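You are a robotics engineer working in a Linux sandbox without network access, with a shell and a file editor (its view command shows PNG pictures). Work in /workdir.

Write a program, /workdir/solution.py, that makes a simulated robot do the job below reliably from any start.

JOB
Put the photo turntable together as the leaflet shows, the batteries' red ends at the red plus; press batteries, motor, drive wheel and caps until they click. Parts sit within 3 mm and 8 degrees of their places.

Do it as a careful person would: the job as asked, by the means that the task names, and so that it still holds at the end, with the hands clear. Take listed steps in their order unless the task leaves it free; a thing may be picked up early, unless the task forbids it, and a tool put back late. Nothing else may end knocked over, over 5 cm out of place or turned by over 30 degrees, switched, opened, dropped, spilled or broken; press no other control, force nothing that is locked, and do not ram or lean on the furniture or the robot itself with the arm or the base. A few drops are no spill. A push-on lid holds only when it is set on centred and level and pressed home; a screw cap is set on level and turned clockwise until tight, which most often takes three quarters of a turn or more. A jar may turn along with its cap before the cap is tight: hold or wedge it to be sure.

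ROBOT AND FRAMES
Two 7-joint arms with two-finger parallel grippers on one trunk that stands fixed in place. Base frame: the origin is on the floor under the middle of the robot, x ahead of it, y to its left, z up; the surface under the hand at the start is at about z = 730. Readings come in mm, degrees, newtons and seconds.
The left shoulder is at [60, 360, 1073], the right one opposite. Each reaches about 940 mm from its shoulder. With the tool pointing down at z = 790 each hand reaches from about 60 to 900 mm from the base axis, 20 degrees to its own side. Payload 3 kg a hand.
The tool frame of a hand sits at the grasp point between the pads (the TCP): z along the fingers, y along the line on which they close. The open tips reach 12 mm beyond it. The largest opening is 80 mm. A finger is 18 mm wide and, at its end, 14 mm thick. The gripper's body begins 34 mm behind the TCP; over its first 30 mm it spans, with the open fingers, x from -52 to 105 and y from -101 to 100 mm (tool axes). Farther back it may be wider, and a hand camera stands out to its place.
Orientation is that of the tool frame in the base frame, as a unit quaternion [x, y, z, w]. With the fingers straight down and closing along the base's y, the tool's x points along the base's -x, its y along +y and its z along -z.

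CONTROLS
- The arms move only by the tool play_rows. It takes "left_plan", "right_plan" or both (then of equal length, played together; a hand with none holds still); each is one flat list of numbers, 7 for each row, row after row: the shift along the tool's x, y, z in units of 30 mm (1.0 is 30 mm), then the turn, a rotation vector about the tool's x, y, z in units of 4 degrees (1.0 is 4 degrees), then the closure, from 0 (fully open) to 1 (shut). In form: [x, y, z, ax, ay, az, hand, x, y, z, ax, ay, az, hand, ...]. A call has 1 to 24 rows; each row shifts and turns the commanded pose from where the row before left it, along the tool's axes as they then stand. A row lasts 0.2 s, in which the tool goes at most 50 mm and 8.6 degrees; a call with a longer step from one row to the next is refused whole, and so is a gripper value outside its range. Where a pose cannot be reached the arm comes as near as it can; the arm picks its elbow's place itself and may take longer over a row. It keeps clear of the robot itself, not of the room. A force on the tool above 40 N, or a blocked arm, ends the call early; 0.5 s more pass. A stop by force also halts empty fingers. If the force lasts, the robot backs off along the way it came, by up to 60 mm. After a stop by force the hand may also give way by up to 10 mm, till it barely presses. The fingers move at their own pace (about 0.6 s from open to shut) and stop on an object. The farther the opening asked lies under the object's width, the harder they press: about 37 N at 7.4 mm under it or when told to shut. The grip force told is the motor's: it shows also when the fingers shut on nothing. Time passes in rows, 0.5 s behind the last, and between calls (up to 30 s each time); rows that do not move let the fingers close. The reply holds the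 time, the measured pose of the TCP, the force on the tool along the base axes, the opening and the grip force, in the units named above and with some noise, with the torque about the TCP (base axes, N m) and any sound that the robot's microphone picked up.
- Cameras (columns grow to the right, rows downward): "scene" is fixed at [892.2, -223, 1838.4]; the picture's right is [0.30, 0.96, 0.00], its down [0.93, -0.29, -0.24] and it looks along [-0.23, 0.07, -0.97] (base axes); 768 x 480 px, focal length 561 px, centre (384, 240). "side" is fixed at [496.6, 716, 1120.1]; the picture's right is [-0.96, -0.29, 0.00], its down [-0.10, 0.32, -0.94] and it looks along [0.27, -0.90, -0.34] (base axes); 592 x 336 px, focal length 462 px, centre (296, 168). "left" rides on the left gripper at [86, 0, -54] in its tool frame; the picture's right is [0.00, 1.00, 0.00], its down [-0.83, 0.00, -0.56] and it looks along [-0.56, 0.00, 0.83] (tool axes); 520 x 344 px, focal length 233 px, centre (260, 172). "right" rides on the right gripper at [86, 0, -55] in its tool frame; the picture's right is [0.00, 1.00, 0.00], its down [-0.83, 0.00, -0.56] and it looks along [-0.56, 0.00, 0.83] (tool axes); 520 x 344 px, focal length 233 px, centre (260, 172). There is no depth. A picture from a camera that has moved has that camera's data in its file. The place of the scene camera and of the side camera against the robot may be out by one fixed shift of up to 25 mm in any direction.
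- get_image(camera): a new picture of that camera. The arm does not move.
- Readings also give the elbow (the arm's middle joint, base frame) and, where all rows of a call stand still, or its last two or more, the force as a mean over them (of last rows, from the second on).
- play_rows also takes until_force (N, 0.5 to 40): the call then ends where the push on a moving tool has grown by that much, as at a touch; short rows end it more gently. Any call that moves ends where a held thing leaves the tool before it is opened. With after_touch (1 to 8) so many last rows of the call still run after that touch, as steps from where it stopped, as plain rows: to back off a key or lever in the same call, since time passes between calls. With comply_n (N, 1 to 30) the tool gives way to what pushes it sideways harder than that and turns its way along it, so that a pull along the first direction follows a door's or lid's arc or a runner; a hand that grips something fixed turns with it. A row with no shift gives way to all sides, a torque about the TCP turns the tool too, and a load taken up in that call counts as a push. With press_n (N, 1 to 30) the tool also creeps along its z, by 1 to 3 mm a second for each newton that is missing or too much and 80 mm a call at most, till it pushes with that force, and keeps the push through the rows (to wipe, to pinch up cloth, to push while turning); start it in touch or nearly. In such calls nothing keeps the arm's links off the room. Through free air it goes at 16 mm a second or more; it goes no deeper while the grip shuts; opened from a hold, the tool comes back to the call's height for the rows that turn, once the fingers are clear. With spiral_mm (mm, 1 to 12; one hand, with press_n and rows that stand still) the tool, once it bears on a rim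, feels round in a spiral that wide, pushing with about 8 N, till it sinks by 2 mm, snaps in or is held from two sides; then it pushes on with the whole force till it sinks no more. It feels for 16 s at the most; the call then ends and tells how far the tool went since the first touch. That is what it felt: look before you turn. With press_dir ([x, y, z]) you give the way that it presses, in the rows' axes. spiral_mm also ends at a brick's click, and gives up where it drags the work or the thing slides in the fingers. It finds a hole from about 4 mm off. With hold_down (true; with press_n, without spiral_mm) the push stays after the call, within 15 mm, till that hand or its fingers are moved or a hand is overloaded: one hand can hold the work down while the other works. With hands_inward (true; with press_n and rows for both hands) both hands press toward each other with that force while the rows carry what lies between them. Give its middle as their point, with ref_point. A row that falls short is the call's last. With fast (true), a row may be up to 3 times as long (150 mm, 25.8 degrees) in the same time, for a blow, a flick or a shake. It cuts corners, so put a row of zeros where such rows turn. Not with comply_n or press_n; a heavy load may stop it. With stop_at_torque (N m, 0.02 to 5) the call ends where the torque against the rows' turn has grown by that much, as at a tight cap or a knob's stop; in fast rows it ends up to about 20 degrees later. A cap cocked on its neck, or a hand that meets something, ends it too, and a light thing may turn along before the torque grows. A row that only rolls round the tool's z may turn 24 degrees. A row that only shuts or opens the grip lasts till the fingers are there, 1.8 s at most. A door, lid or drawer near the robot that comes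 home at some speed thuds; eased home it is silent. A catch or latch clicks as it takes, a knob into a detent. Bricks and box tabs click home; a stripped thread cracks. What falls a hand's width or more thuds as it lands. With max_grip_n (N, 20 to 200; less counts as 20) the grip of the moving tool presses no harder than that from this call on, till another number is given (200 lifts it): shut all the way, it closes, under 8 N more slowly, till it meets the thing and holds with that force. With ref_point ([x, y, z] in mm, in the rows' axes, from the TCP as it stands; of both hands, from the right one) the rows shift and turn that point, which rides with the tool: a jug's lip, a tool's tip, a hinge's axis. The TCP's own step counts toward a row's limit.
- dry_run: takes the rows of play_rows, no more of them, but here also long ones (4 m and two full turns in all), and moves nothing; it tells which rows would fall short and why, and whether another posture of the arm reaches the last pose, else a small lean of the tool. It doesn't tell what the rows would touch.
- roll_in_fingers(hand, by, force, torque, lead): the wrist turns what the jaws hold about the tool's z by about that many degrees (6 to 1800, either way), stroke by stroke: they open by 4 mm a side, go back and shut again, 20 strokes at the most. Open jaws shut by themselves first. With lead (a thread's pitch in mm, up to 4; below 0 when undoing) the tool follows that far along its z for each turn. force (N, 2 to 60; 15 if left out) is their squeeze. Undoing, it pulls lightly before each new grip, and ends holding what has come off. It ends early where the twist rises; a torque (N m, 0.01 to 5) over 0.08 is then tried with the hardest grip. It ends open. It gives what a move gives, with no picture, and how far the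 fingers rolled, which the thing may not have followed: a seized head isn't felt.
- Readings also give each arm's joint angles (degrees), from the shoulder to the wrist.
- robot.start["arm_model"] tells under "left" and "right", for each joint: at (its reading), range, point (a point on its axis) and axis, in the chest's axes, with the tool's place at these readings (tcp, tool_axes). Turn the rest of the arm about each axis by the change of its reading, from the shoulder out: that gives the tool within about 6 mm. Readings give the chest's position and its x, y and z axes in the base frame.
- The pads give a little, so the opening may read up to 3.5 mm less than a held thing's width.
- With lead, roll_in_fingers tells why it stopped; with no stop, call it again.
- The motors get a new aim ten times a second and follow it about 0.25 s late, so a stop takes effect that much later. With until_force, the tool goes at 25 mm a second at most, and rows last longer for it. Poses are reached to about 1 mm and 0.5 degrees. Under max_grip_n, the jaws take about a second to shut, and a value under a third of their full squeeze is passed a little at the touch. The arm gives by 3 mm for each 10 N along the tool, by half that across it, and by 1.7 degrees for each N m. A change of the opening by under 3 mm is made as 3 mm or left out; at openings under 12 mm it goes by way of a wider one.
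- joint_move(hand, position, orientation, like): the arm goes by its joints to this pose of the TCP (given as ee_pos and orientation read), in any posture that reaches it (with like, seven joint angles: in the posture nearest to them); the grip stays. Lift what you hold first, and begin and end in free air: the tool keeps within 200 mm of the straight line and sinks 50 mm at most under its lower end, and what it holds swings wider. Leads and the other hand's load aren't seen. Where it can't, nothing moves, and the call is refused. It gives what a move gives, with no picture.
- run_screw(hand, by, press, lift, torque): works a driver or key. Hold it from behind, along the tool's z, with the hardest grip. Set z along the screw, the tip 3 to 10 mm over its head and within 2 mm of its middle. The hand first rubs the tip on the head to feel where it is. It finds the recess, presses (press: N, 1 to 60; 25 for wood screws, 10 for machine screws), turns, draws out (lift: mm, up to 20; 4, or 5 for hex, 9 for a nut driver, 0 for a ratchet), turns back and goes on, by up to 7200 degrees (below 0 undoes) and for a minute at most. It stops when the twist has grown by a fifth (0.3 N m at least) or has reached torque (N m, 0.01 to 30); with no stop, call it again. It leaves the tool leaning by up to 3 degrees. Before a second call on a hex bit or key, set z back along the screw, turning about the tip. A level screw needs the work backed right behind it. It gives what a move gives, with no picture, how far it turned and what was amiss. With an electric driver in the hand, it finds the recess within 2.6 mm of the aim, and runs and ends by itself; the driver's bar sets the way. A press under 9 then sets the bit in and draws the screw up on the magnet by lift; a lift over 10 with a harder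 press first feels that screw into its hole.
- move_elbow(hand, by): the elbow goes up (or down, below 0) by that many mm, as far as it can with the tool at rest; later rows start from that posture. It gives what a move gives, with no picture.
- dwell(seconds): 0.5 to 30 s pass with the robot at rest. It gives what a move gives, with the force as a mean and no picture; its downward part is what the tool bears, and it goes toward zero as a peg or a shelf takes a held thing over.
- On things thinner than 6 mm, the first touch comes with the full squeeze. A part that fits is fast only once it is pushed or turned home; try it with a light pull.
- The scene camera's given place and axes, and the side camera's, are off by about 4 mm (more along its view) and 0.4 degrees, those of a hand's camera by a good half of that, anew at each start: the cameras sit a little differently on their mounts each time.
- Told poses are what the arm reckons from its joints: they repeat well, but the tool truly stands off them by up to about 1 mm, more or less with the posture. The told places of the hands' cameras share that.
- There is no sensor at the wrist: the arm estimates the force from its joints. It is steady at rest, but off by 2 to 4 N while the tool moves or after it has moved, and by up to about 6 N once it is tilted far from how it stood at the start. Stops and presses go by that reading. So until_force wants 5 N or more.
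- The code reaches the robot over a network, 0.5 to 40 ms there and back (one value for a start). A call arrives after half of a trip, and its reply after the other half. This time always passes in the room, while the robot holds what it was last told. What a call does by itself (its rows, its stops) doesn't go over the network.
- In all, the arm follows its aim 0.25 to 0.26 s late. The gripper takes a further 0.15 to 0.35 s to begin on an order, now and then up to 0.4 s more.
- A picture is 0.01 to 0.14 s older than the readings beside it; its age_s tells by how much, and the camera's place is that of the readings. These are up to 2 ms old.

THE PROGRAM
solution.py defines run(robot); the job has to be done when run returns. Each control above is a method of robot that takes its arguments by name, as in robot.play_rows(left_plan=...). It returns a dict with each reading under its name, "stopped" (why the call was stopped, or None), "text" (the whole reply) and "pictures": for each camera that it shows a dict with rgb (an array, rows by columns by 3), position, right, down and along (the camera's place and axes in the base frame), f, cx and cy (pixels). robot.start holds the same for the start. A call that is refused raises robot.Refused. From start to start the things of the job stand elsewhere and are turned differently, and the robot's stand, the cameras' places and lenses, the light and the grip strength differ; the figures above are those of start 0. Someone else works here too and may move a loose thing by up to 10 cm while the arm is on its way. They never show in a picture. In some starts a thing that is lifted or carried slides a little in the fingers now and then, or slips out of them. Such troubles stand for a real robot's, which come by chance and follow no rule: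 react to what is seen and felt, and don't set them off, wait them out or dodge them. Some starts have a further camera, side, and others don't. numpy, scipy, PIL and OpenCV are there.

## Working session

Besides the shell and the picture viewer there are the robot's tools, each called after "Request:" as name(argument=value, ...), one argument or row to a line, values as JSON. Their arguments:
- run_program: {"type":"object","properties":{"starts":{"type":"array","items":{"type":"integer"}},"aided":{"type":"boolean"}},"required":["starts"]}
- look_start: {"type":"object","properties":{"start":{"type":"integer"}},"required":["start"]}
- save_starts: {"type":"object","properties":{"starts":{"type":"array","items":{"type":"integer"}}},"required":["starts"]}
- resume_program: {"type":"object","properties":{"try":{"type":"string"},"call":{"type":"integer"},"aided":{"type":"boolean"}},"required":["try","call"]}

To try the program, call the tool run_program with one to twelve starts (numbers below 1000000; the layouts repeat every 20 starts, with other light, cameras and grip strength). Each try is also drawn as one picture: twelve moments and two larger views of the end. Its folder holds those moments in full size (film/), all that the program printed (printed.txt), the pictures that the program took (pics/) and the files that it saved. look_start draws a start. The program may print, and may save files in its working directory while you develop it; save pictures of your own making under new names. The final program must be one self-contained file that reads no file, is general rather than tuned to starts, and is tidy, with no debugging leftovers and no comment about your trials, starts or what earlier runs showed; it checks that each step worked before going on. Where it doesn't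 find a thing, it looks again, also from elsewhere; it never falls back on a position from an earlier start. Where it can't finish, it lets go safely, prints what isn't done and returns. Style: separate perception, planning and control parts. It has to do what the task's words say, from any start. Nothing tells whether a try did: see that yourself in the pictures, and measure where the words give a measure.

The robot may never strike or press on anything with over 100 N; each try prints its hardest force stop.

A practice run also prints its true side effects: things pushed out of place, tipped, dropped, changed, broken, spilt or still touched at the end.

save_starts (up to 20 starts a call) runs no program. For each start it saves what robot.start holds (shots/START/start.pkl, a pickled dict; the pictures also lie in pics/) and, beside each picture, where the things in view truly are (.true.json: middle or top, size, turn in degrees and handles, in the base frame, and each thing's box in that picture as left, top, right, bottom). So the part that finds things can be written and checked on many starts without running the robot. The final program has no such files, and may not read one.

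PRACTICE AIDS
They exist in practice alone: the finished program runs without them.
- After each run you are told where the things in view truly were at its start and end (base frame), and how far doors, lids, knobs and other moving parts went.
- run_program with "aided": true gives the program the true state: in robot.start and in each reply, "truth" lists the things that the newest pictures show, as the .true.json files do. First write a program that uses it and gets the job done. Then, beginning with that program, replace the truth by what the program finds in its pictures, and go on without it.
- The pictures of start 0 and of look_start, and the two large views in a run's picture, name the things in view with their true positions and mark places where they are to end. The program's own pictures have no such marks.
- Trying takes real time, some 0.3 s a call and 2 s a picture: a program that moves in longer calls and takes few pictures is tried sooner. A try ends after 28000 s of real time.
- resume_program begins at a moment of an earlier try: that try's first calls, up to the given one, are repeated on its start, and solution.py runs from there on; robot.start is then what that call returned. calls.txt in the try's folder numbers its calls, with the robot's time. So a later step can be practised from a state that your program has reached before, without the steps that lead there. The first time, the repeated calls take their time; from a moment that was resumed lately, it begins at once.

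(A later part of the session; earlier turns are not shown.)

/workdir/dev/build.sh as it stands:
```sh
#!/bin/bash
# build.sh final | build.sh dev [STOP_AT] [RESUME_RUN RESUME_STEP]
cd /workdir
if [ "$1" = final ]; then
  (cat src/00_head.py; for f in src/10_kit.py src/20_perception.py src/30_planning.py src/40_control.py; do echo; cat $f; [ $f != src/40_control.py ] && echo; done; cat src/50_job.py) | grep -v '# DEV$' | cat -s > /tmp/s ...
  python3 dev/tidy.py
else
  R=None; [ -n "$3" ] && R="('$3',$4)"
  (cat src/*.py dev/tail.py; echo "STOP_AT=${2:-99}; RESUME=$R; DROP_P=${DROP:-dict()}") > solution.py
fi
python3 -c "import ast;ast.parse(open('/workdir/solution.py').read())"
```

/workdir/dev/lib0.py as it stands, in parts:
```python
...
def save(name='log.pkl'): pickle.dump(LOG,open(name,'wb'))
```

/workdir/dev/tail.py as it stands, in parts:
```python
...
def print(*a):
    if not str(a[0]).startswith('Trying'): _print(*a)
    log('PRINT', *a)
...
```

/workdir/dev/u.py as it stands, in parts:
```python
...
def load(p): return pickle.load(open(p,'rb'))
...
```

Request:
run_program(
  starts=[600,601,602,603,604,605,606,607,608,609,610,611],
)

```text
start 600: the program ran to its end; ended at 735 s after 534 calls; force stops 0; side effects: none; picture: runs/037_start600/film.png
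truly, at the start (base frame, mm): turntable base middle [791.0, -207.0, 759.0], turned -91.0 degrees; roller middle [669.0, -355.0, 747.0], turned -90.0 degrees; roller middle [669.0, -407.0, 747.0], turned -90.0 degrees; roller middle [669.0, -459.0, 747.0], turned -90.0 degrees; roller middle [669.0, -511.0, 747.0], turned -90.0 degrees; roller middle [669.0, -563.0, 747.0], turned -90.0 degrees; roller middle [669.0, -615.0, 747.0], turned -90.0 degrees; circuit board middle [691.0, 55.0, 742.0], turned -91.0 degrees; brass bush middle [740.0, -360.0, 746.0], turned -90.0 degrees; thrust bearing middle [740.0, -425.0, 744.0], turned -90.0 degrees; carrier wheel middle [805.0, -553.0, 745.0], turned -90.0 degrees; platter ring middle [826.0, 163.0, 749.0], turned -91.0 degrees; battery middle [692.0, 210.0, 742.0], turned -91.0 degrees; battery middle [691.0, 130.0, 742.0], turned -91.0 degrees; motor middle [805.0, -360.0, 748.0], turned -90.0 degrees; drive wheel middle [817.0, -431.0, 739.0], turned 5.0 degrees
truly, at the end (base frame, mm): turntable base middle [731.0, -205.0, 759.0], turned -91.0 degrees; roller middle [753.0, -134.0, 759.0], turned -91.0 degrees; roller middle [751.0, -276.0, 759.0], turned -91.0 degrees; roller middle [814.0, -171.0, 759.0], turned -151.0 degrees; roller middle [813.0, -242.0, 759.0], turned 149.0 degrees; roller middle [691.0, -240.0, 759.0], turned -151.0 degrees; roller middle [690.0, -169.0, 759.0], turned 149.0 degrees; circuit board middle [752.0, -167.0, 752.0], turned -91.0 degrees; brass bush middle [752.0, -205.0, 753.0], turned -46.0 degrees; thrust bearing middle [752.0, -206.0, 767.0], turned -1.0 degrees; carrier wheel middle [752.0, -205.0, 772.0], turned -90.0 degrees; platter ring middle [751.0, -206.0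, 785.0], turned -99.0 degrees; battery middle [720.0, -205.0, 753.0], turned -91.0 degrees; battery middle [784.0, -206.0, 753.0], turned -90.0 degrees; motor middle [752.0, -241.0, 755.0], turned -91.0 degrees; drive wheel middle [752.0, -241.0, 765.0], turned 95.0 degrees
Trying again, as the battery has slid in the fingers
Trying again, as the platter ring slipped out of the fingers
The turntable is put together.

start 601: the program ran to its end; ended at 704 s after 512 calls; force stops 0; side effects: none; picture: runs/037_start601/film.png
truly, at the start (base frame, mm): turntable base middle [795.0, -205.0, 759.0], turned -90.0 degrees; roller middle [667.0, -357.0, 747.0], turned -93.0 degrees; roller middle [665.0, -409.0, 747.0], turned -93.0 degrees; roller middle [662.0, -461.0, 747.0], turned -93.0 degrees; roller middle [659.0, -512.0, 747.0], turned -93.0 degrees; roller middle [656.0, -564.0, 747.0], turned -93.0 degrees; roller middle [653.0, -616.0, 747.0], turned -93.0 degrees; circuit board middle [686.0, 44.0, 742.0], turned -92.0 degrees; brass bush middle [739.0, -366.0, 746.0], turned -93.0 degrees; thrust bearing middle [735.0, -431.0, 744.0], turned -93.0 degrees; carrier wheel middle [811.0, -581.0, 745.0], turned 22.0 degrees; platter ring middle [824.0, 149.0, 749.0], turned -92.0 degrees; battery middle [691.0, 199.0, 742.0], turned -92.0 degrees; battery middle [688.0, 119.0, 742.0], turned -92.0 degrees; motor middle [803.0, -369.0, 748.0], turned -93.0 degrees; drive wheel middle [835.0, -428.0, 739.0], turned -57.0 degrees
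truly, at the end (base frame, mm): turntable base middle [732.0, -204.0, 759.0], turned -90.0 degrees; roller middle [753.0, -275.0, 759.0], turned -90.0 degrees; roller middle [691.0, -169.0, 759.0], turned 150.0 degrees; roller middle [815.0, -169.0, 759.0], turned -150.0 degrees; roller middle [815.0, -239.0, 759.0], turned 150.0 degrees; roller middle [692.0, -240.0, 759.0], turned -150.0 degrees; roller middle [753.0, -133.0, 759.0], turned -90.0 degrees; circuit board middle [752.0, -166.0, 752.0], turned -90.0 degrees; thrust bearing middle [753.0, -204.0, 767.0], turned -4.0 degrees; carrier wheel middle [754.0, -204.0, 772.0], turned 31.0 degrees; platter ring middle [753.0, -204.0, 785.0], turned -123.0 degrees; battery middle [721.0, -204.0, 753.0], turned -90.0 degrees; battery middle [785.0, -204.0, 753.0], turned -90.0 degrees; motor middle [753.0, -240.0, 755.0], turned -94.0 degrees; drive wheel middle [753.0, -240.0, 765.0], turned 22.0 degrees; centre cap middle [753.0, -204.0, 788.0], turned -63.0 degrees
Trying again, as the carrier wheel is not where it was
The turntable is put together.

start 602: the program ran to its end; ended at 650 s after 490 calls; force stops 0; side effects: none; picture: runs/037_start602/film.png
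truly, at the start (base frame, mm): turntable base middle [785.0, -200.0, 759.0], turned -90.0 degrees; roller middle [669.0, -355.0, 747.0], turned -90.0 degrees; roller middle [669.0, -407.0, 747.0], turned -90.0 degrees; roller middle [669.0, -459.0, 747.0], turned -90.0 degrees; roller middle [669.0, -511.0, 747.0], turned -90.0 degrees; roller middle [669.0, -563.0, 747.0], turned -90.0 degrees; roller middle [669.0, -615.0, 747.0], turned -90.0 degrees; circuit board middle [675.0, 44.0, 742.0], turned -92.0 degrees; brass bush middle [740.0, -360.0, 746.0], turned -90.0 degrees; thrust bearing middle [740.0, -425.0, 744.0], turned -90.0 degrees; carrier wheel middle [828.0, -557.0, 745.0], turned -74.0 degrees; platter ring middle [833.0, 157.0, 749.0], turned 81.0 degrees; battery middle [679.0, 199.0, 742.0], turned -92.0 degrees; battery middle [677.0, 119.0, 742.0], turned -92.0 degrees; motor middle [805.0, -360.0, 748.0], turned -90.0 degrees; drive wheel middle [843.0, -420.0, 739.0], turned 119.0 degrees
truly, at the end (base frame, mm): turntable base middle [729.0, -198.0, 759.0], turned -90.0 degrees; roller middle [750.0, -127.0, 759.0], turned -89.0 degrees; roller middle [751.0, -270.0, 759.0], turned -90.0 degrees; roller middle [810.0, -162.0, 759.0], turned -150.0 degrees; roller middle [812.0, -233.0, 759.0], turned 150.0 degrees; roller middle [689.0, -234.0, 759.0], turned -150.0 degrees; roller middle [688.0, -163.0, 759.0], turned 150.0 degrees; circuit board middle [750.0, -160.0, 752.0], turned -89.0 degrees; brass bush middle [750.0, -198.0, 753.0], turned -45.0 degrees; thrust bearing middle [750.0, -198.0, 767.0], turned 0.0 degrees; carrier wheel middle [751.0, -198.0, 772.0], turned -89.0 degrees; platter ring middle [750.0, -198.0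, 785.0], turned 66.0 degrees; battery middle [718.0, -198.0, 753.0], turned -90.0 degrees; battery middle [782.0, -198.0, 753.0], turned -90.0 degrees; motor middle [750.0, -234.0, 755.0], turned -90.0 degrees; drive wheel middle [750.0, -234.0, 765.0], turned -156.0 degrees
The turntable is put together.

start 603: the program ran to its end; ended at 654 s after 495 calls; force stops 1, the hardest at 40 N; side effects: none; picture: runs/037_start603/film.png
truly, at the start (base frame, mm): turntable base middle [785.0, -200.0, 759.0], turned -90.0 degrees; roller middle [672.0, -351.0, 747.0], turned -91.0 degrees; roller middle [672.0, -403.0, 747.0], turned -91.0 degrees; roller middle [671.0, -455.0, 747.0], turned -91.0 degrees; roller middle [670.0, -507.0, 747.0], turned -91.0 degrees; roller middle [669.0, -559.0, 747.0], turned -91.0 degrees; roller middle [668.0, -611.0, 747.0], turned -91.0 degrees; circuit board middle [675.0, 57.0, 742.0], turned -92.0 degrees; brass bush middle [744.0, -357.0, 746.0], turned -91.0 degrees; thrust bearing middle [743.0, -422.0, 744.0], turned -91.0 degrees; carrier wheel middle [838.0, -588.0, 745.0], turned -133.0 degrees; platter ring middle [811.0, 162.0, 749.0], turned -92.0 degrees; battery middle [679.0, 212.0, 742.0], turned -92.0 degrees; battery middle [676.0, 132.0, 742.0], turned -92.0 degrees; motor middle [809.0, -358.0, 748.0], turned -91.0 degrees; drive wheel middle [808.0, -423.0, 739.0], turned -91.0 degrees
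truly, at the end (base frame, mm): turntable base middle [727.0, -196.0, 759.0], turned -87.0 degrees; roller middle [811.0, -228.0, 759.0], turned 153.0 degrees; roller middle [751.0, -266.0, 759.0], turned -87.0 degrees; roller middle [745.0, -124.0, 759.0], turned -88.0 degrees; roller middle [808.0, -156.0, 759.0], turned -147.0 degrees; roller middle [684.0, -162.0, 759.0], turned 153.0 degrees; roller middle [688.0, -234.0, 759.0], turned -147.0 degrees; circuit board middle [746.0, -157.0, 752.0], turned -87.0 degrees; brass bush middle [748.0, -195.0, 753.0], turned -43.0 degrees; thrust bearing middle [749.0, -195.0, 767.0], turned 2.0 degrees; carrier wheel middle [748.0, -195.0, 772.0], turned -87.0 degrees; platter ring middle [748.0, -194.0, 785.0], turned -120.0 degrees; battery middle [780.0, -193.0, 753.0], turned -88.0 degrees; motor middle [750.0, -231.0, 755.0], turned -88.0 degrees; drive wheel middle [750.0, -231.0, 765.0], turned 1.0 degrees; centre cap middle [748.0, -195.0, 788.0], turned -78.0 degrees
The turntable is put together.

start 604: the program ran to its end; ended at 648 s after 488 calls; force stops 0; side effects: none; picture: runs/037_start604/film.png
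truly, at the start (base frame, mm): turntable base middle [785.0, -200.0, 759.0], turned -90.0 degrees; roller middle [663.0, -351.0, 747.0], turned -95.0 degrees; roller middle [658.0, -403.0, 747.0], turned -95.0 degrees; roller middle [654.0, -454.0, 747.0], turned -95.0 degrees; roller middle [650.0, -506.0, 747.0], turned -95.0 degrees; roller middle [646.0, -558.0, 747.0], turned -95.0 degrees; roller middle [642.0, -610.0, 747.0], turned -95.0 degrees; circuit board middle [671.0, 50.0, 742.0], turned -94.0 degrees; brass bush middle [734.0, -362.0, 746.0], turned -95.0 degrees; thrust bearing middle [728.0, -426.0, 744.0], turned -95.0 degrees; carrier wheel middle [802.0, -579.0, 745.0], turned 118.0 degrees; platter ring middle [849.0, 159.0, 749.0], turned 34.0 degrees; battery middle [680.0, 205.0, 742.0], turned -94.0 degrees; battery middle [675.0, 125.0, 742.0], turned -94.0 degrees; motor middle [798.0, -367.0, 748.0], turned -95.0 degrees; drive wheel middle [793.0, -432.0, 739.0], turned -95.0 degrees
truly, at the end (base frame, mm): turntable base middle [732.0, -199.0, 759.0], turned -91.0 degrees; roller middle [754.0, -129.0, 759.0], turned -92.0 degrees; roller middle [751.0, -272.0, 759.0], turned -91.0 degrees; roller middle [814.0, -237.0, 759.0], turned 148.0 degrees; roller middle [815.0, -166.0, 759.0], turned -152.0 degrees; roller middle [692.0, -163.0, 759.0], turned 149.0 degrees; roller middle [690.0, -234.0, 759.0], turned -151.0 degrees; circuit board middle [753.0, -161.0, 752.0], turned -91.0 degrees; brass bush middle [753.0, -200.0, 753.0], turned -51.0 degrees; thrust bearing middle [753.0, -199.0, 767.0], turned -7.0 degrees; carrier wheel middle [753.0, -200.0, 772.0], turned 149.0 degrees; platter ring middle [753.0, -200.0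, 785.0], turned 136.0 degrees; battery middle [721.0, -199.0, 753.0], turned -91.0 degrees; battery middle [785.0, -201.0, 753.0], turned -91.0 degrees; motor middle [752.0, -236.0, 755.0], turned -36.0 degrees; drive wheel middle [752.0, -236.0, 765.0], turned -7.0 degrees
The turntable is put together.

start 605: the program ran to its end; ended at 682 s after 504 calls; force stops 0; side effects: none; picture: runs/037_start605/film.png
truly, at the start (base frame, mm): turntable base middle [785.0, -200.0, 759.0], turned -90.0 degrees; roller middle [669.0, -355.0, 747.0], turned -90.0 degrees; roller middle [669.0, -407.0, 747.0], turned -90.0 degrees; roller middle [669.0, -459.0, 747.0], turned -90.0 degrees; roller middle [669.0, -511.0, 747.0], turned -90.0 degrees; roller middle [669.0, -563.0, 747.0], turned -90.0 degrees; roller middle [669.0, -615.0, 747.0], turned -90.0 degrees; circuit board middle [670.0, 40.0, 742.0], turned -90.0 degrees; brass bush middle [740.0, -360.0, 746.0], turned -90.0 degrees; thrust bearing middle [740.0, -425.0, 744.0], turned -90.0 degrees; carrier wheel middle [805.0, -553.0, 745.0], turned -90.0 degrees; platter ring middle [847.0, 126.0, 749.0], turned 172.0 degrees; battery middle [668.0, 195.0, 742.0], turned -90.0 degrees; battery middle [668.0, 115.0, 742.0], turned -90.0 degrees; motor middle [805.0, -360.0, 748.0], turned -90.0 degrees; drive wheel middle [840.0, -419.0, 739.0], turned 83.0 degrees
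truly, at the end (base frame, mm): turntable base middle [732.0, -200.0, 759.0], turned -91.0 degrees; roller middle [752.0, -272.0, 759.0], turned -91.0 degrees; roller middle [754.0, -129.0, 759.0], turned -91.0 degrees; roller middle [815.0, -166.0, 759.0], turned -151.0 degrees; roller middle [814.0, -237.0, 759.0], turned 150.0 degrees; roller middle [690.0, -235.0, 759.0], turned -150.0 degrees; roller middle [691.0, -164.0, 759.0], turned 149.0 degrees; brass bush middle [752.0, -200.0, 753.0], turned -45.0 degrees; thrust bearing middle [753.0, -200.0, 767.0], turned -1.0 degrees; carrier wheel middle [753.0, -200.0, 772.0], turned -91.0 degrees; platter ring middle [753.0, -200.0, 785.0], turned 126.0 degrees; motor middle [752.0, -237.0, 755.0], turned -31.0 degrees; drive wheel middle [752.0, -237.0, 765.0], turned 172.0 degrees; centre cap middle [753.0, -201.0, 788.0], turned -106.0 degrees; speed knob middle [641.0, -179.0, 749.0], turned -90.0 degrees; power cap middle [641.0, -221.0, 749.0], turned -91.0 degrees
Trying again, as the battery is not where it was
The turntable is put together.

start 606: the program ran to its end; ended at 652 s after 490 calls; force stops 0; side effects: none; picture: runs/037_start606/film.png
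truly, at the start (base frame, mm): turntable base middle [785.0, -200.0, 759.0], turned -90.0 degrees; roller middle [669.0, -355.0, 747.0], turned -90.0 degrees; roller middle [669.0, -407.0, 747.0], turned -90.0 degrees; roller middle [669.0, -459.0, 747.0], turned -90.0 degrees; roller middle [669.0, -511.0, 747.0], turned -90.0 degrees; roller middle [669.0, -563.0, 747.0], turned -90.0 degrees; roller middle [669.0, -615.0, 747.0], turned -90.0 degrees; circuit board middle [688.0, 48.0, 742.0], turned -93.0 degrees; brass bush middle [740.0, -360.0, 746.0], turned -90.0 degrees; thrust bearing middle [740.0, -425.0, 744.0], turned -90.0 degrees; carrier wheel middle [805.0, -553.0, 745.0], turned -90.0 degrees; platter ring middle [826.0, 152.0, 749.0], turned -93.0 degrees; battery middle [694.0, 203.0, 742.0], turned -93.0 degrees; battery middle [690.0, 123.0, 742.0], turned -93.0 degrees; motor middle [805.0, -360.0, 748.0], turned -90.0 degrees; drive wheel middle [805.0, -425.0, 739.0], turned -90.0 degrees
truly, at the end (base frame, mm): turntable base middle [731.0, -198.0, 759.0], turned -90.0 degrees; roller middle [751.0, -269.0, 759.0], turned -90.0 degrees; roller middle [691.0, -234.0, 759.0], turned -150.0 degrees; roller middle [691.0, -163.0, 759.0], turned 150.0 degrees; circuit board middle [752.0, -160.0, 752.0], turned -90.0 degrees; brass bush middle [752.0, -198.0, 753.0], turned -45.0 degrees; thrust bearing middle [752.0, -198.0, 767.0], turned 0.0 degrees; carrier wheel middle [751.0, -199.0, 772.0], turned -90.0 degrees; platter ring middle [752.0, -199.0, 785.0], turned -93.0 degrees; battery middle [784.0, -198.0, 753.0], turned -90.0 degrees; motor middle [752.0, -234.0, 755.0], turned -91.0 degrees; drive wheel middle [752.0, -234.0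, 765.0], turned 0.0 degrees; centre cap middle [752.0, -198.0, 789.0], turned -48.0 degrees; speed knob middle [640.0, -178.0, 749.0], turned -93.0 degrees; power cap middle [640.0, -220.0, 749.0], turned -93.0 degrees; roller tray middle [765.0, -485.0, 741.0], turned -90.0 degrees
The turntable is put together.

start 607: the program ran to its end; ended at 698 s after 509 calls; force stops 0; side effects: none; picture: runs/037_start607/film.png
truly, at the start (base frame, mm): turntable base middle [785.0, -200.0, 759.0], turned -90.0 degrees; roller middle [669.0, -355.0, 747.0], turned -90.0 degrees; roller middle [669.0, -407.0, 747.0], turned -90.0 degrees; roller middle [669.0, -459.0, 747.0], turned -90.0 degrees; roller middle [669.0, -511.0, 747.0], turned -90.0 degrees; roller middle [669.0, -563.0, 747.0], turned -90.0 degrees; roller middle [669.0, -615.0, 747.0], turned -90.0 degrees; circuit board middle [695.0, 35.0, 742.0], turned -87.0 degrees; brass bush middle [740.0, -360.0, 746.0], turned -90.0 degrees; thrust bearing middle [740.0, -425.0, 744.0], turned -90.0 degrees; carrier wheel middle [829.0, -577.0, 745.0], turned -179.0 degrees; platter ring middle [822.0, 152.0, 749.0], turned -87.0 degrees; battery middle [685.0, 190.0, 742.0], turned -87.0 degrees; battery middle [689.0, 110.0, 742.0], turned -87.0 degrees; motor middle [805.0, -360.0, 748.0], turned -90.0 degrees; drive wheel middle [839.0, -423.0, 739.0], turned -166.0 degrees
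truly, at the end (base frame, mm): turntable base middle [729.0, -200.0, 759.0], turned -91.0 degrees; roller middle [750.0, -129.0, 759.0], turned -90.0 degrees; roller middle [749.0, -272.0, 759.0], turned -91.0 degrees; roller middle [810.0, -236.0, 759.0], turned 149.0 degrees; roller middle [811.0, -165.0, 759.0], turned -151.0 degrees; roller middle [687.0, -234.0, 759.0], turned -150.0 degrees; roller middle [688.0, -164.0, 759.0], turned 150.0 degrees; circuit board middle [750.0, -161.0, 752.0], turned -90.0 degrees; brass bush middle [749.0, -200.0, 753.0], turned -46.0 degrees; thrust bearing middle [750.0, -200.0, 767.0], turned -1.0 degrees; carrier wheel middle [750.0, -200.0, 772.0], turned 149.0 degrees; platter ring middle [749.0, -200.0, 785.0], turned -118.0 degrees; battery middle [718.0, -199.0, 753.0], turned -90.0 degrees; battery middle [781.0, -200.0, 753.0], turned -91.0 degrees; motor middle [749.0, -236.0, 755.0], turned -94.0 degrees; drive wheel middle [749.0, -236.0, 765.0], turned -74.0 degrees
Trying again, as the motor is not where it was
The turntable is put together.

start 608: the program ran to its end; ended at 710 s after 518 calls; force stops 0; side effects: none; picture: runs/037_start608/film.png
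truly, at the start (base frame, mm): turntable base middle [778.0, -256.0, 759.0], turned -92.0 degrees; roller middle [630.0, -419.0, 747.0], turned -86.0 degrees; roller middle [634.0, -471.0, 747.0], turned -86.0 degrees; roller middle [637.0, -523.0, 747.0], turned -86.0 degrees; roller middle [640.0, -575.0, 747.0], turned -86.0 degrees; roller middle [644.0, -627.0, 747.0], turned -86.0 degrees; roller middle [647.0, -679.0, 747.0], turned -86.0 degrees; circuit board middle [686.0, -12.0, 742.0], turned -87.0 degrees; brass bush middle [702.0, -420.0, 746.0], turned -86.0 degrees; thrust bearing middle [706.0, -485.0, 744.0], turned -86.0 degrees; carrier wheel middle [757.0, -618.0, 745.0], turned -177.0 degrees; platter ring middle [813.0, 105.0, 749.0], turned -87.0 degrees; battery middle [676.0, 143.0, 742.0], turned -87.0 degrees; battery middle [681.0, 63.0, 742.0], turned -87.0 degrees; motor middle [767.0, -416.0, 748.0], turned -86.0 degrees; drive wheel middle [810.0, -483.0, 739.0], turned 134.0 degrees
truly, at the end (base frame, mm): turntable base middle [742.0, -253.0, 759.0], turned -92.0 degrees; roller middle [766.0, -183.0, 759.0], turned -91.0 degrees; roller middle [825.0, -221.0, 759.0], turned -152.0 degrees; roller middle [701.0, -287.0, 759.0], turned -151.0 degrees; roller middle [760.0, -325.0, 759.0], turned -92.0 degrees; roller middle [702.0, -216.0, 759.0], turned 148.0 degrees; roller middle [823.0, -290.0, 759.0], turned 148.0 degrees; circuit board middle [765.0, -216.0, 752.0], turned -92.0 degrees; brass bush middle [763.0, -254.0, 753.0], turned -43.0 degrees; thrust bearing middle [763.0, -253.0, 767.0], turned 2.0 degrees; carrier wheel middle [764.0, -253.0, 772.0], turned 148.0 degrees; platter ring middle [763.0, -254.0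, 785.0], turned -89.0 degrees; battery middle [731.0, -253.0, 753.0], turned -91.0 degrees; battery middle [795.0, -255.0, 753.0], turned -92.0 degrees; motor middle [762.0, -290.0, 755.0], turned -28.0 degrees; drive wheel middle [762.0, -290.0, 765.0], turned -138.0 degrees
Trying again, as the roller is not where it was
The turntable is put together.

start 609: the program ran to its end; ended at 662 s after 489 calls; force stops 0; side effects: none; picture: runs/037_start609/film.png
truly, at the start (base frame, mm): turntable base middle [785.0, -200.0, 759.0], turned -90.0 degrees; roller middle [669.0, -355.0, 747.0], turned -90.0 degrees; roller middle [669.0, -407.0, 747.0], turned -90.0 degrees; roller middle [669.0, -459.0, 747.0], turned -90.0 degrees; roller middle [669.0, -511.0, 747.0], turned -90.0 degrees; roller middle [669.0, -563.0, 747.0], turned -90.0 degrees; roller middle [669.0, -615.0, 747.0], turned -90.0 degrees; circuit board middle [684.0, 36.0, 742.0], turned -86.0 degrees; brass bush middle [740.0, -360.0, 746.0], turned -90.0 degrees; thrust bearing middle [740.0, -425.0, 744.0], turned -90.0 degrees; carrier wheel middle [805.0, -553.0, 745.0], turned -90.0 degrees; platter ring middle [833.0, 159.0, 749.0], turned 110.0 degrees; battery middle [670.0, 191.0, 742.0], turned -86.0 degrees; battery middle [676.0, 111.0, 742.0], turned -86.0 degrees; motor middle [805.0, -360.0, 748.0], turned -90.0 degrees; drive wheel middle [848.0, -426.0, 739.0], turned 127.0 degrees
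truly, at the end (base frame, mm): turntable base middle [733.0, -200.0, 759.0], turned -92.0 degrees; roller middle [756.0, -131.0, 759.0], turned -92.0 degrees; roller middle [751.0, -271.0, 759.0], turned -92.0 degrees; roller middle [813.0, -238.0, 759.0], turned 148.0 degrees; roller middle [816.0, -168.0, 759.0], turned -152.0 degrees; roller middle [691.0, -235.0, 759.0], turned -151.0 degrees; roller middle [693.0, -164.0, 759.0], turned 148.0 degrees; circuit board middle [755.0, -163.0, 752.0], turned -91.0 degrees; brass bush middle [753.0, -201.0, 753.0], turned -47.0 degrees; thrust bearing middle [753.0, -200.0, 767.0], turned -2.0 degrees; carrier wheel middle [753.0, -201.0, 772.0], turned -92.0 degrees; platter ring middle [753.0, -201.0, 785.0], turned 94.0 degrees; battery middle [722.0, -200.0, 753.0], turned -91.0 degrees; battery middle [786.0, -202.0, 753.0], turned -92.0 degrees; motor middle [753.0, -237.0, 755.0], turned -92.0 degrees; drive wheel middle [753.0, -237.0, 765.0], turned -145.0 degrees
The turntable is put together.

start 610: the program ran to its end; ended at 696 s after 506 calls; force stops 0; side effects: none; picture: runs/037_start610/film.png
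truly, at the start (base frame, mm): turntable base middle [789.0, -195.0, 759.0], turned -92.0 degrees; roller middle [646.0, -363.0, 747.0], turned -88.0 degrees; roller middle [647.0, -415.0, 747.0], turned -88.0 degrees; roller middle [649.0, -467.0, 747.0], turned -88.0 degrees; roller middle [651.0, -519.0, 747.0], turned -88.0 degrees; roller middle [653.0, -571.0, 747.0], turned -88.0 degrees; roller middle [655.0, -623.0, 747.0], turned -88.0 degrees; circuit board middle [681.0, 54.0, 742.0], turned -91.0 degrees; brass bush middle [717.0, -366.0, 746.0], turned -88.0 degrees; thrust bearing middle [720.0, -431.0, 744.0], turned -88.0 degrees; carrier wheel middle [799.0, -550.0, 745.0], turned 5.0 degrees; platter ring middle [815.0, 162.0, 749.0], turned -91.0 degrees; battery middle [681.0, 209.0, 742.0], turned -91.0 degrees; battery middle [680.0, 129.0, 742.0], turned -91.0 degrees; motor middle [782.0, -363.0, 748.0], turned -88.0 degrees; drive wheel middle [822.0, -427.0, 739.0], turned 178.0 degrees
truly, at the end (base frame, mm): turntable base middle [728.0, -195.0, 759.0], turned -96.0 degrees; roller middle [741.0, -267.0, 759.0], turned -96.0 degrees; roller middle [806.0, -238.0, 759.0], turned 145.0 degrees; roller middle [813.0, -168.0, 759.0], turned -156.0 degrees; roller middle [690.0, -155.0, 759.0], turned 145.0 degrees; roller middle [684.0, -226.0, 759.0], turned -156.0 degrees; roller middle [755.0, -126.0, 759.0], turned -96.0 degrees; circuit board middle [752.0, -159.0, 752.0], turned -96.0 degrees; brass bush middle [749.0, -196.0, 753.0], turned -48.0 degrees; thrust bearing middle [749.0, -197.0, 767.0], turned -49.0 degrees; carrier wheel middle [749.0, -196.0, 772.0], turned 25.0 degrees; platter ring middle [749.0, -196.0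, 785.0], turned -111.0 degrees; battery middle [717.0, -194.0, 753.0], turned -96.0 degrees; battery middle [781.0, -200.0, 753.0], turned -96.0 degrees; motor middle [745.0, -233.0, 755.0], turned -1.0 degrees; drive wheel middle [745.0, -233.0, 765.0], turned -143.0 degrees
Trying again, as the motor is not where it was
The turntable is put together.

start 611: the program ran to its end; ended at 710 s after 505 calls; force stops 0; side effects: none; picture: runs/037_start611/film.png
truly, at the start (base frame, mm): turntable base middle [781.0, -201.0, 759.0], turned -92.0 degrees; roller middle [667.0, -349.0, 747.0], turned -90.0 degrees; roller middle [667.0, -401.0, 747.0], turned -90.0 degrees; roller middle [666.0, -453.0, 747.0], turned -90.0 degrees; roller middle [666.0, -505.0, 747.0], turned -90.0 degrees; roller middle [666.0, -557.0, 747.0], turned -90.0 degrees; roller middle [665.0, -609.0, 747.0], turned -90.0 degrees; circuit board middle [696.0, 36.0, 742.0], turned -89.0 degrees; brass bush middle [738.0, -354.0, 746.0], turned -90.0 degrees; thrust bearing middle [738.0, -419.0, 744.0], turned -90.0 degrees; carrier wheel middle [810.0, -587.0, 745.0], turned 44.0 degrees; platter ring middle [849.0, 155.0, 749.0], turned 13.0 degrees; battery middle [692.0, 191.0, 742.0], turned -89.0 degrees; battery middle [693.0, 111.0, 742.0], turned -89.0 degrees; motor middle [803.0, -355.0, 748.0], turned -90.0 degrees; drive wheel middle [835.0, -441.0, 739.0], turned 91.0 degrees
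truly, at the end (base frame, mm): turntable base middle [730.0, -195.0, 759.0], turned -90.0 degrees; roller middle [750.0, -125.0, 759.0], turned -90.0 degrees; roller middle [750.0, -266.0, 759.0], turned -91.0 degrees; roller middle [811.0, -230.0, 759.0], turned 150.0 degrees; roller middle [811.0, -160.0, 759.0], turned -150.0 degrees; roller middle [688.0, -231.0, 759.0], turned -149.0 degrees; roller middle [688.0, -160.0, 759.0], turned 150.0 degrees; circuit board middle [750.0, -157.0, 752.0], turned -90.0 degrees; brass bush middle [751.0, -196.0, 753.0], turned -45.0 degrees; thrust bearing middle [750.0, -195.0, 767.0], turned 0.0 degrees; carrier wheel middle [751.0, -195.0, 772.0], turned 30.0 degrees; platter ring middle [750.0, -195.0, 785.0], turned -47.0 degrees; battery middle [718.0, -195.0, 753.0], turned -90.0 degrees; battery middle [782.0, -195.0, 753.0], turned -90.0 degrees; motor middle [750.0, -231.0, 755.0], turned -174.0 degrees; drive wheel middle [750.0, -231.0, 765.0], turned -179.0 degrees
Trying again, as the motor is not where it was
The turntable is put together.
```

```bash
cd /workdir && python3 - <<'E'
from PIL import Image, ImageDraw
import glob,os,json
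M=Image.new('RGB',(4*390,3*258))
for r,d in enumerate(('037_start607','037_start610','037_start611')):
    fs=[f for f in sorted(glob.glob(f'runs/{d}/pics/*_right.png'))]
    k=next(i for i,f in enumerate(fs) if int(os.path.basename(f)[:3])>100 and abs(json.load(open(f[:-3]+'json'))['position'][2]-956)<4)
    for c,f in enumerate((fs[k-2],fs[k-1],fs[k+4],fs[k+5])):
        im=Image.open(f).resize((390,258)); ImageDraw.Draw(im).text((4,4),d+' '+os.path.basename(f),fill='yellow')
        M.paste(im,(c*390,r*258))
M.save('pics/m.png')
E
cat runs/037_start603/printed.txt; awk '{print $4}' runs/037_start603/calls.txt | sort | uniq -c; grep -v "play_rows$\|get_image$" runs/037_start603/calls.txt | head; ls runs/037_start603/film; diff <(awk '{print $4}' runs/037_start603/calls.txt) <(awk '{print $4}' runs/035_start503/calls.txt) | head -30
```

```text
The turntable is put together.
    101 get_image
    394 play_rows
00_0s.png
01_25s.png
02_64s.png
03_91s.png
04_116s.png
05_153s.png
06_215s.png
07_267s.png
08_335s.png
09_413s.png
10_575s.png
11_654s.png
130a131,136
> play_rows
> play_rows
> play_rows
> play_rows
> play_rows
> play_rows
205a212
> play_rows
226d232
< play_rows
281d286
< play_rows
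380,382d384
< play_rows
< play_rows
< play_rows
479d480
< play_rows
```

View /workdir/pics/m.png

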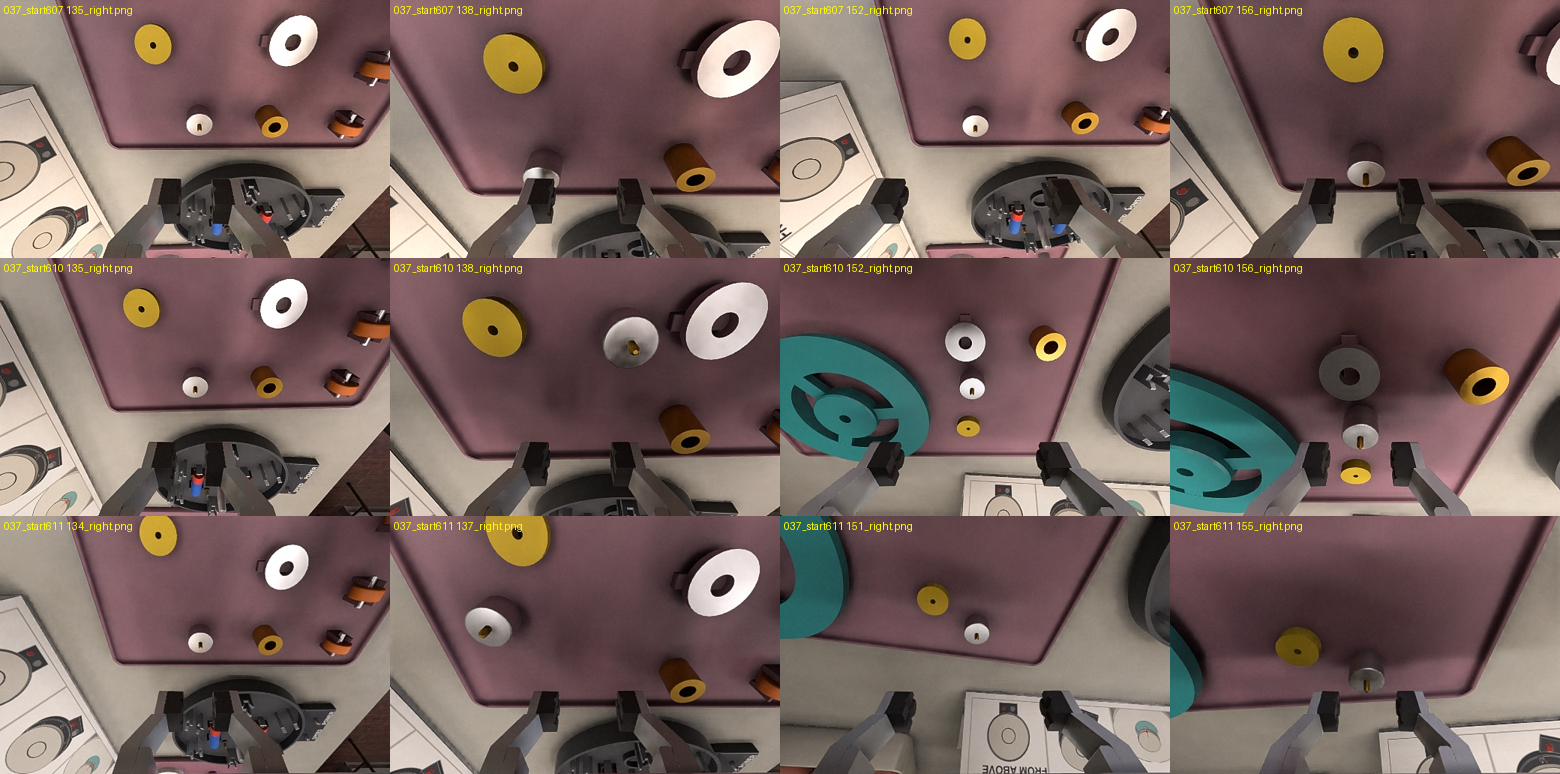

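```bash
cd /workdir && python3 - <<'E'
import glob,json,os
for d in ('037_start603','035_start503','037_start602'):
    L=[l.split() for l in open(f'runs/{d}/calls.txt') if l[0].isdigit()]
    t=[float(l[1]) for l in L]; segs=[[]]
    for i,l in enumerate(L):
        if l[3]=='get_image': segs.append([])
        else: segs[-1].append((int(l[0]),round(t[i]-t[i-1],1) if i else t[0]))
    print(d)
    for s in segs:
        if len(s)>=8: print('  ',s[0][0],[x[1] for x in s])
E
```

```text
037_start603
   58 [1.0, 0.7, 0.9, 1.3, 1.1, 1.9, 1.6, 1.5]
   100 [1.0, 0.8, 0.7, 1.3, 1.1, 1.9, 1.5, 1.5]
   122 [1.1, 0.7, 0.7, 1.3, 0.7, 1.9, 1.9, 1.8, 1.5]
   164 [1.0, 0.7, 0.7, 1.3, 0.9, 1.9, 2.0, 1.9, 1.5]
   351 [1.0, 0.7, 0.7, 1.4, 0.9, 1.9, 1.5, 1.5]
   372 [1.0, 0.7, 0.7, 1.3, 0.8, 0.7, 1.3, 1.1, 2.0, 1.7, 1.5]
   479 [1.2, 0.7, 0.7, 1.3, 0.7, 1.5, 1.5, 0.9, 1.7, 1.3, 1.6, 1.9, 1.9, 1.7, 1.3]
035_start503
   58 [1.0, 0.7, 0.7, 1.3, 1.1, 1.9, 2.0, 1.5]
   100 [1.0, 0.7, 0.7, 1.3, 1.1, 1.9, 2.0, 1.5]
   122 [0.9, 0.7, 0.7, 1.3, 0.8, 0.7, 1.3, 0.7, 0.7, 1.3, 1.0, 1.9, 2.0, 2.2, 1.5]
   170 [1.0, 0.7, 0.7, 1.3, 1.2, 1.9, 1.9, 2.1, 1.6]
   356 [1.0, 0.7, 0.8, 1.3, 1.1, 1.9, 1.5, 1.5]
   377 [1.0, 0.7, 0.7, 1.3, 1.0, 1.9, 1.5, 1.5]
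   481 [1.1, 0.7, 0.8, 1.3, 0.7, 1.1, 1.5, 0.9, 1.3, 1.3, 1.7, 2.0, 1.7, 1.1]
037_start602
   58 [1.0, 0.7, 0.7, 1.3, 1.2, 1.9, 1.9, 1.5]
   99 [1.0, 0.7, 0.7, 1.3, 1.2, 1.9, 1.9, 1.5]
   121 [1.0, 0.8, 0.7, 1.3, 0.7, 1.9, 2.0, 2.2, 1.5]
   163 [1.0, 0.7, 0.7, 1.3, 1.0, 1.9, 1.9, 1.9, 1.6]
   349 [1.0, 0.7, 0.7, 1.3, 0.9, 1.9, 2.0, 1.5]
   370 [1.0, 0.8, 0.7, 1.3, 1.2, 1.9, 2.0, 1.5]
   474 [1.2, 0.7, 0.7, 1.3, 0.8, 1.1, 1.5, 0.9, 1.5, 1.3, 1.5, 2.0, 1.9, 1.7, 1.1]
```

```bash
cd /workdir && dev/build.sh dev && echo built
```

```text
built
```

Request:
run_program(
  starts=[603],
  aided=true,
)

```text
start 603: the program ran to its end; ended at 664 s after 502 calls; force stops 0; side effects: none; picture: runs/038_start603/film.png
truly, at the start (base frame, mm): turntable base middle [785.0, -200.0, 759.0], turned -90.0 degrees; roller middle [672.0, -351.0, 747.0], turned -91.0 degrees; roller middle [672.0, -403.0, 747.0], turned -91.0 degrees; roller middle [671.0, -455.0, 747.0], turned -91.0 degrees; roller middle [670.0, -507.0, 747.0], turned -91.0 degrees; roller middle [669.0, -559.0, 747.0], turned -91.0 degrees; roller middle [668.0, -611.0, 747.0], turned -91.0 degrees; circuit board middle [675.0, 57.0, 742.0], turned -92.0 degrees; brass bush middle [744.0, -357.0, 746.0], turned -91.0 degrees; thrust bearing middle [743.0, -422.0, 744.0], turned -91.0 degrees; carrier wheel middle [838.0, -588.0, 745.0], turned -133.0 degrees; platter ring middle [811.0, 162.0, 749.0], turned -92.0 degrees; battery middle [679.0, 212.0, 742.0], turned -92.0 degrees; battery middle [676.0, 132.0, 742.0], turned -92.0 degrees; motor middle [809.0, -358.0, 748.0], turned -91.0 degrees; drive wheel middle [808.0, -423.0, 739.0], turned -91.0 degrees
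truly, at the end (base frame, mm): turntable base middle [729.0, -197.0, 759.0], turned -88.0 degrees; roller middle [812.0, -229.0, 759.0], turned 152.0 degrees; roller middle [753.0, -267.0, 759.0], turned -88.0 degrees; roller middle [747.0, -125.0, 759.0], turned -88.0 degrees; roller middle [809.0, -159.0, 759.0], turned -148.0 degrees; roller middle [686.0, -163.0, 759.0], turned 152.0 degrees; roller middle [689.0, -234.0, 759.0], turned -148.0 degrees; circuit board middle [749.0, -158.0, 752.0], turned -88.0 degrees; brass bush middle [750.0, -196.0, 753.0], turned -43.0 degrees; thrust bearing middle [750.0, -196.0, 767.0], turned 2.0 degrees; carrier wheel middle [750.0, -196.0, 772.0], turned -88.0 degrees; platter ring middle [749.0, -196.0, 785.0], turned -89.0 degrees; battery middle [782.0, -195.0, 753.0], turned -88.0 degrees; motor middle [751.0, -232.0, 755.0], turned -89.0 degrees; drive wheel middle [751.0, -232.0, 765.0], turned 1.0 degrees; centre cap middle [750.0, -196.0, 788.0], turned -90.0 degrees
The turntable is put together.
```

```bash
cd /workdir && cp dev/final_v7.py solution.py && python3 - <<'E'
def segs(d):
    L=[l.split() for l in open(f'runs/{d}/calls.txt') if l[0].isdigit()]
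    t=[float(l[1]) for l in L]; S=[[]]
    for i,l in enumerate(L):
        if l[3]=='get_image': S.append([])
        else: S[-1].append((int(l[0]),round(t[i]-t[i-1],1) if i else t[0]))
    return S
A,B=segs('037_start603'),segs('038_start603')
print(len(A),len(B))
for a,b in zip(A,B):
    x,y=[v[1] for v in a],[v[1] for v in b]
    if len(x)!=len(y) or any(abs(p-q)>0.45 for p,q in list(zip(x,y))[1:]): print(a[0][0],x,'|',b[0][0],y)
E
grep -n "press\|held \[\|placed" runs/038_start603/log.txt | head -60 | cut -c1-120
```

```text
102 107
58 [1.0, 0.7, 0.9, 1.3, 1.1, 1.9, 1.6, 1.5] | 58 [1.0, 0.7, 0.7, 1.3, 1.1, 2.0, 2.2, 1.5]
100 [1.0, 0.8, 0.7, 1.3, 1.1, 1.9, 1.5, 1.5] | 100 [1.0, 0.7, 0.7, 1.3, 1.1, 1.9, 2.3, 1.5]
122 [1.1, 0.7, 0.7, 1.3, 0.7, 1.9, 1.9, 1.8, 1.5] | 122 [1.0, 0.7, 0.7, 1.3, 0.7, 1.9, 1.9, 2.3, 1.5]
279 [1.0, 5.3, 0.7] | 279 [2.8, 1.1]
283 [1.0, 0.7, 1.3, 1.1, 0.9, 5.3, 1.3] | 282 [3.3]
291 [1.0, 0.7, 0.8, 1.3, 1.1, 0.9, 1.5] | 284 [4.3]
301 [1.1, 1.5] | 288 [2.4]
304 [0.8, 0.7, 1.3, 1.1, 0.9, 3.7] | 290 [1.4, 1.5]
311 [1.1, 0.7, 0.7, 1.3, 3.1, 1.1, 1.5] | 293 [0.8, 0.7, 1.3, 1.1, 0.9, 5.4, 1.3]
319 [2.7] | 301 [1.0, 0.7, 0.7, 1.3, 1.1, 1.1, 1.5]
321 [1.2, 1.6] | 309 [2.7]
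324 [1.0, 0.7, 1.3, 1.6, 0.9, 4.5] | 311 [1.1, 1.5]
331 [1.0, 0.7, 0.7, 1.3, 1.9, 1.2, 1.5] | 314 [0.8, 0.7, 1.3, 1.1, 0.9, 3.5]
339 [3.6] | 321 [1.1, 0.7, 0.7, 1.3, 3.1, 1.1, 1.5]
341 [1.0, 1.5] | 329 [2.9]
344 [0.8, 0.7, 1.3, 1.1, 0.9, 4.9] | 331 [1.2, 1.5]
351 [1.0, 0.7, 0.7, 1.4, 0.9, 1.9, 1.5, 1.5] | 334 [1.0, 0.7, 1.3, 1.6, 0.9, 4.6]
360 [3.0] | 341 [1.0, 0.7, 0.7, 1.3, 1.9, 1.5, 1.5]
362 [1.2, 1.5] | 349 [3.8]
365 [0.8, 0.7, 1.3, 1.1, 0.9, 4.1] | 351 [1.0, 1.5]
372 [1.0, 0.7, 0.7, 1.3, 0.8, 0.7, 1.3, 1.1, 2.0, 1.7, 1.5] | 354 [0.8, 0.7, 1.3, 1.1, 0.9, 4.9]
384 [4.2] | 361 [1.0, 0.7, 0.7, 1.3, 1.0, 1.9, 1.5, 1.5]
386 [1.3, 1.5] | 370 [2.8]
389 [1.0, 0.7, 1.3, 1.7, 1.0, 5.3, 1.1] | 372 [1.0, 1.5]
397 [1.1, 0.7, 0.8, 1.3, 1.5, 1.2, 1.5] | 375 [0.8, 0.7, 1.3, 1.5, 0.9, 4.1]
405 [3.6, 3.3, 1.3] | 382 [1.0, 0.7, 0.7, 1.4, 1.1, 1.9, 1.5, 1.5]
414 [0.9, 0.7, 1.3, 1.6, 0.9, 3.9] | 396 [0.9, 0.7, 1.3, 1.6, 0.9, 5.5, 0.9]
421 [0.9, 1.4, 1.1, 1.5, 3.7, 4.4] | 404 [1.1, 0.7, 0.7, 1.3, 1.5, 1.2, 1.6]
428 [1.4, 2.4] | 412 [3.5, 3.3, 1.5]
431 [0.8, 0.7, 1.3, 1.6, 0.9, 4.7] | 416 [3.0]
438 [1.2, 0.7, 0.7, 1.4, 0.7, 1.1, 1.5] | 418 [1.0, 1.5]
446 [2.3, 1.0] | 421 [0.9, 0.7, 1.2, 1.7, 0.9, 4.1]
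449 [5.8, 1.3] | 428 [0.8, 1.7, 1.1, 1.5, 3.9, 4.6]
462 [0.8, 1.7, 1.0, 1.5, 5.6, 2.5] | 445 [1.2, 0.7, 0.7, 1.3, 0.7, 1.3, 1.5]
472 [0.8, 0.8, 1.2, 1.8, 1.0, 3.9] | 456 [5.9, 1.3]
479 [1.2, 0.7, 0.7, 1.3, 0.7, 1.5, 1.5, 0.9, 1.7, 1.3, 1.6, 1.9, 1.9, 1.7, 1.3] | 459 [1.4, 1.6]
495 [3.4] | 462 [0.8, 0.7, 1.3, 1.6, 0.9, 3.7]
20:  57    held [0.01 0.19 -0.92] 0.65 | slid -0.87 -0.76 0.68
28:  63 press 12 [780.40 -194.80 760.30] [-5.10 -0.90 12.60] True
29:  63 pressed [0.73 -0.19 0.11]
30:  66 placed [0.15 0.44 0.01] [-0.00 0.03 0.21] 0.67
41:  82    held [-0.01 -0.34 -0.82] 0.73 | slid -0.79 0.81 0.78
52:  99    held [0.01 -0.13 -0.40] 0.63 | slid -0.58 0.14 0.64
60: 105 press 12 [712.70 -197.10 760.90] [-3.50 -2.00 12.50] True
61: 105 pressed [-0.29 -0.17 -0.25]
62: 108 placed [0.73 0.34 0.01] [0.00 0.10 0.76] 0.67
73: 121    held [-0.01 -0.05 -0.28] 0.64 | slid -0.86 -2.07 0.67
80: 127 press 12 [749.40 -234.30 762.00] [-3.40 0.00 11.10] False
82: 128 press 20 [749.20 -234.20 761.10] [-8.50 -1.20 19.10] True
83: 128 pressed [0.43 0.43 0.19]
84: 131 placed [0.20 0.16 0.00] [-0.03 0.02 -0.00] 0.85
95: 143    held [-0.00 -0.14 0.41] 0.61 | slid 0.14 2.95 0.69
102: 151 placed [0.10 -0.16 0.00] [-0.01 -0.04 0.16] 0.86
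113: 163    held [0.00 0.01 -0.65] 0.80 | slid -0.67 -0.60 0.81
120: 169 press 12 [749.60 -231.80 775.40] [-1.80 -2.30 10.90] False
122: 170 press 20 [749.70 -231.90 774.20] [-8.20 -4.10 20.40] True
123: 170 pressed [0.64 0.01 -0.04]
124: 173 placed [0.77 0.03 0.02] [0.02 -0.10 -0.00] 0.90
135: 186    held [-0.01 -0.05 -0.42] 0.59 | slid -0.43 2.79 0.62
142: 194 placed [-0.13 -0.19 0.00] [-0.00 0.00 -1.02] 0.61
153: 206    held [-0.01 0.01 -0.45] 0.66 | slid -0.47 3.63 0.74
160: 214 placed [-0.61 0.17 0.00] [-0.00 0.00 -2.36] 0.60
171: 227    held [0.00 -0.00 -0.08] 0.59 | slid -0.09 -0.15 0.59
178: 235 placed [-0.16 -0.78 0.00] [0.00 0.03 -2.00] 0.51
189: 247    held [-0.00 -0.12 -0.08] 0.63 | slid -0.06 2.31 0.61
196: 255 placed [-0.44 -0.13 -0.00] [0.00 -0.03 0.48] 0.58
207: 268    held [-0.01 -0.08 -0.88] 0.73 | slid -0.93 -0.59 0.74
214: 276 placed [-0.56 0.08 -0.01] [-0.00 -0.02 -0.97] 0.63
229: 300    held [-0.00 0.08 -0.45] 0.64 | slid 0.07 2.10 0.61
236: 308 placed [-0.80 -0.11 -0.00] [0.00 -0.01 0.19] 0.58
247: 320    held [-0.01 -0.04 0.21] 0.70 | slid 0.31 0.49 0.70
254: 328 placed [-0.55 -0.12 -0.00] [0.00 -0.12 0.00] 0.79
265: 340    held [-0.00 -0.02 0.11] 0.72 | slid 0.13 0.43 0.72
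272: 348 placed [-0.24 -0.49 0.01] [0.03 -0.10 -0.00] 0.84
283: 360    held [0.00 0.16 -0.35] 0.67 | slid -0.75 -1.93 0.67
291: 366 press 12 [638.20 -222.70 758.40] [-6.10 -0.90 11.90] True
292: 366 pressed [-0.10 -0.41 0.20]
293: 369 placed [0.12 -0.52 0.00] [-0.02 -0.05 0.00] 0.80
304: 381    held [0.01 0.06 -0.19] 0.61 | slid -0.41 -1.80 0.69
313: 387 press 12 [637.20 -179.40 758.10] [-3.80 -1.70 13.10] True
314: 387 pressed [0.71 0.45 0.23]
315: 390 placed [0.56 0.49 0.01] [-0.02 -0.08 0.00] 0.85
326: 403    held [-0.04 -0.10 -0.25] 0.76 | slid -0.25 -0.02 0.76
333: 411 placed [0.06 0.14 0.07] [-0.01 -0.03 -0.40] 0.74
344: 427    held [0.03 -0.52 -0.20] 0.95 | slid -0.20 0.02 0.95
355: 444    held [0.04 0.22 -0.08] 0.90 | slid -0.08 0.24 0.90
362: 452 placed [-0.40 -0.09 -0.00] [-0.03 0.08 0.00] 0.91
373: 468    held [0.01 0.05 0.32] 0.92 | slid 0.28 0.39 0.92
384: 485    held [-0.01 0.09 -0.18] 0.79 | slid -0.52 0.98 0.70
392: 497 press 12 [750.60 -195.50 806.30] [-2.70 -1.10 12.20] False
394: 498 press 20 [750.30 -195.30 805.40] [-9.10 -3.30 20.40] True
396: 501 placed [-0.23 -0.09 0.00] [-0.01 -0.06 0.00] 0.87
```

```bash
cd /workdir && cat > solution.py <<'E'
def run(robot):
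    start = robot.start
    print(start.get("stopped"), "|", start.get("right_ee_pos"), start.get("right_force"), start.get("left_ee_pos"))
E
```

```text
(no output)
```

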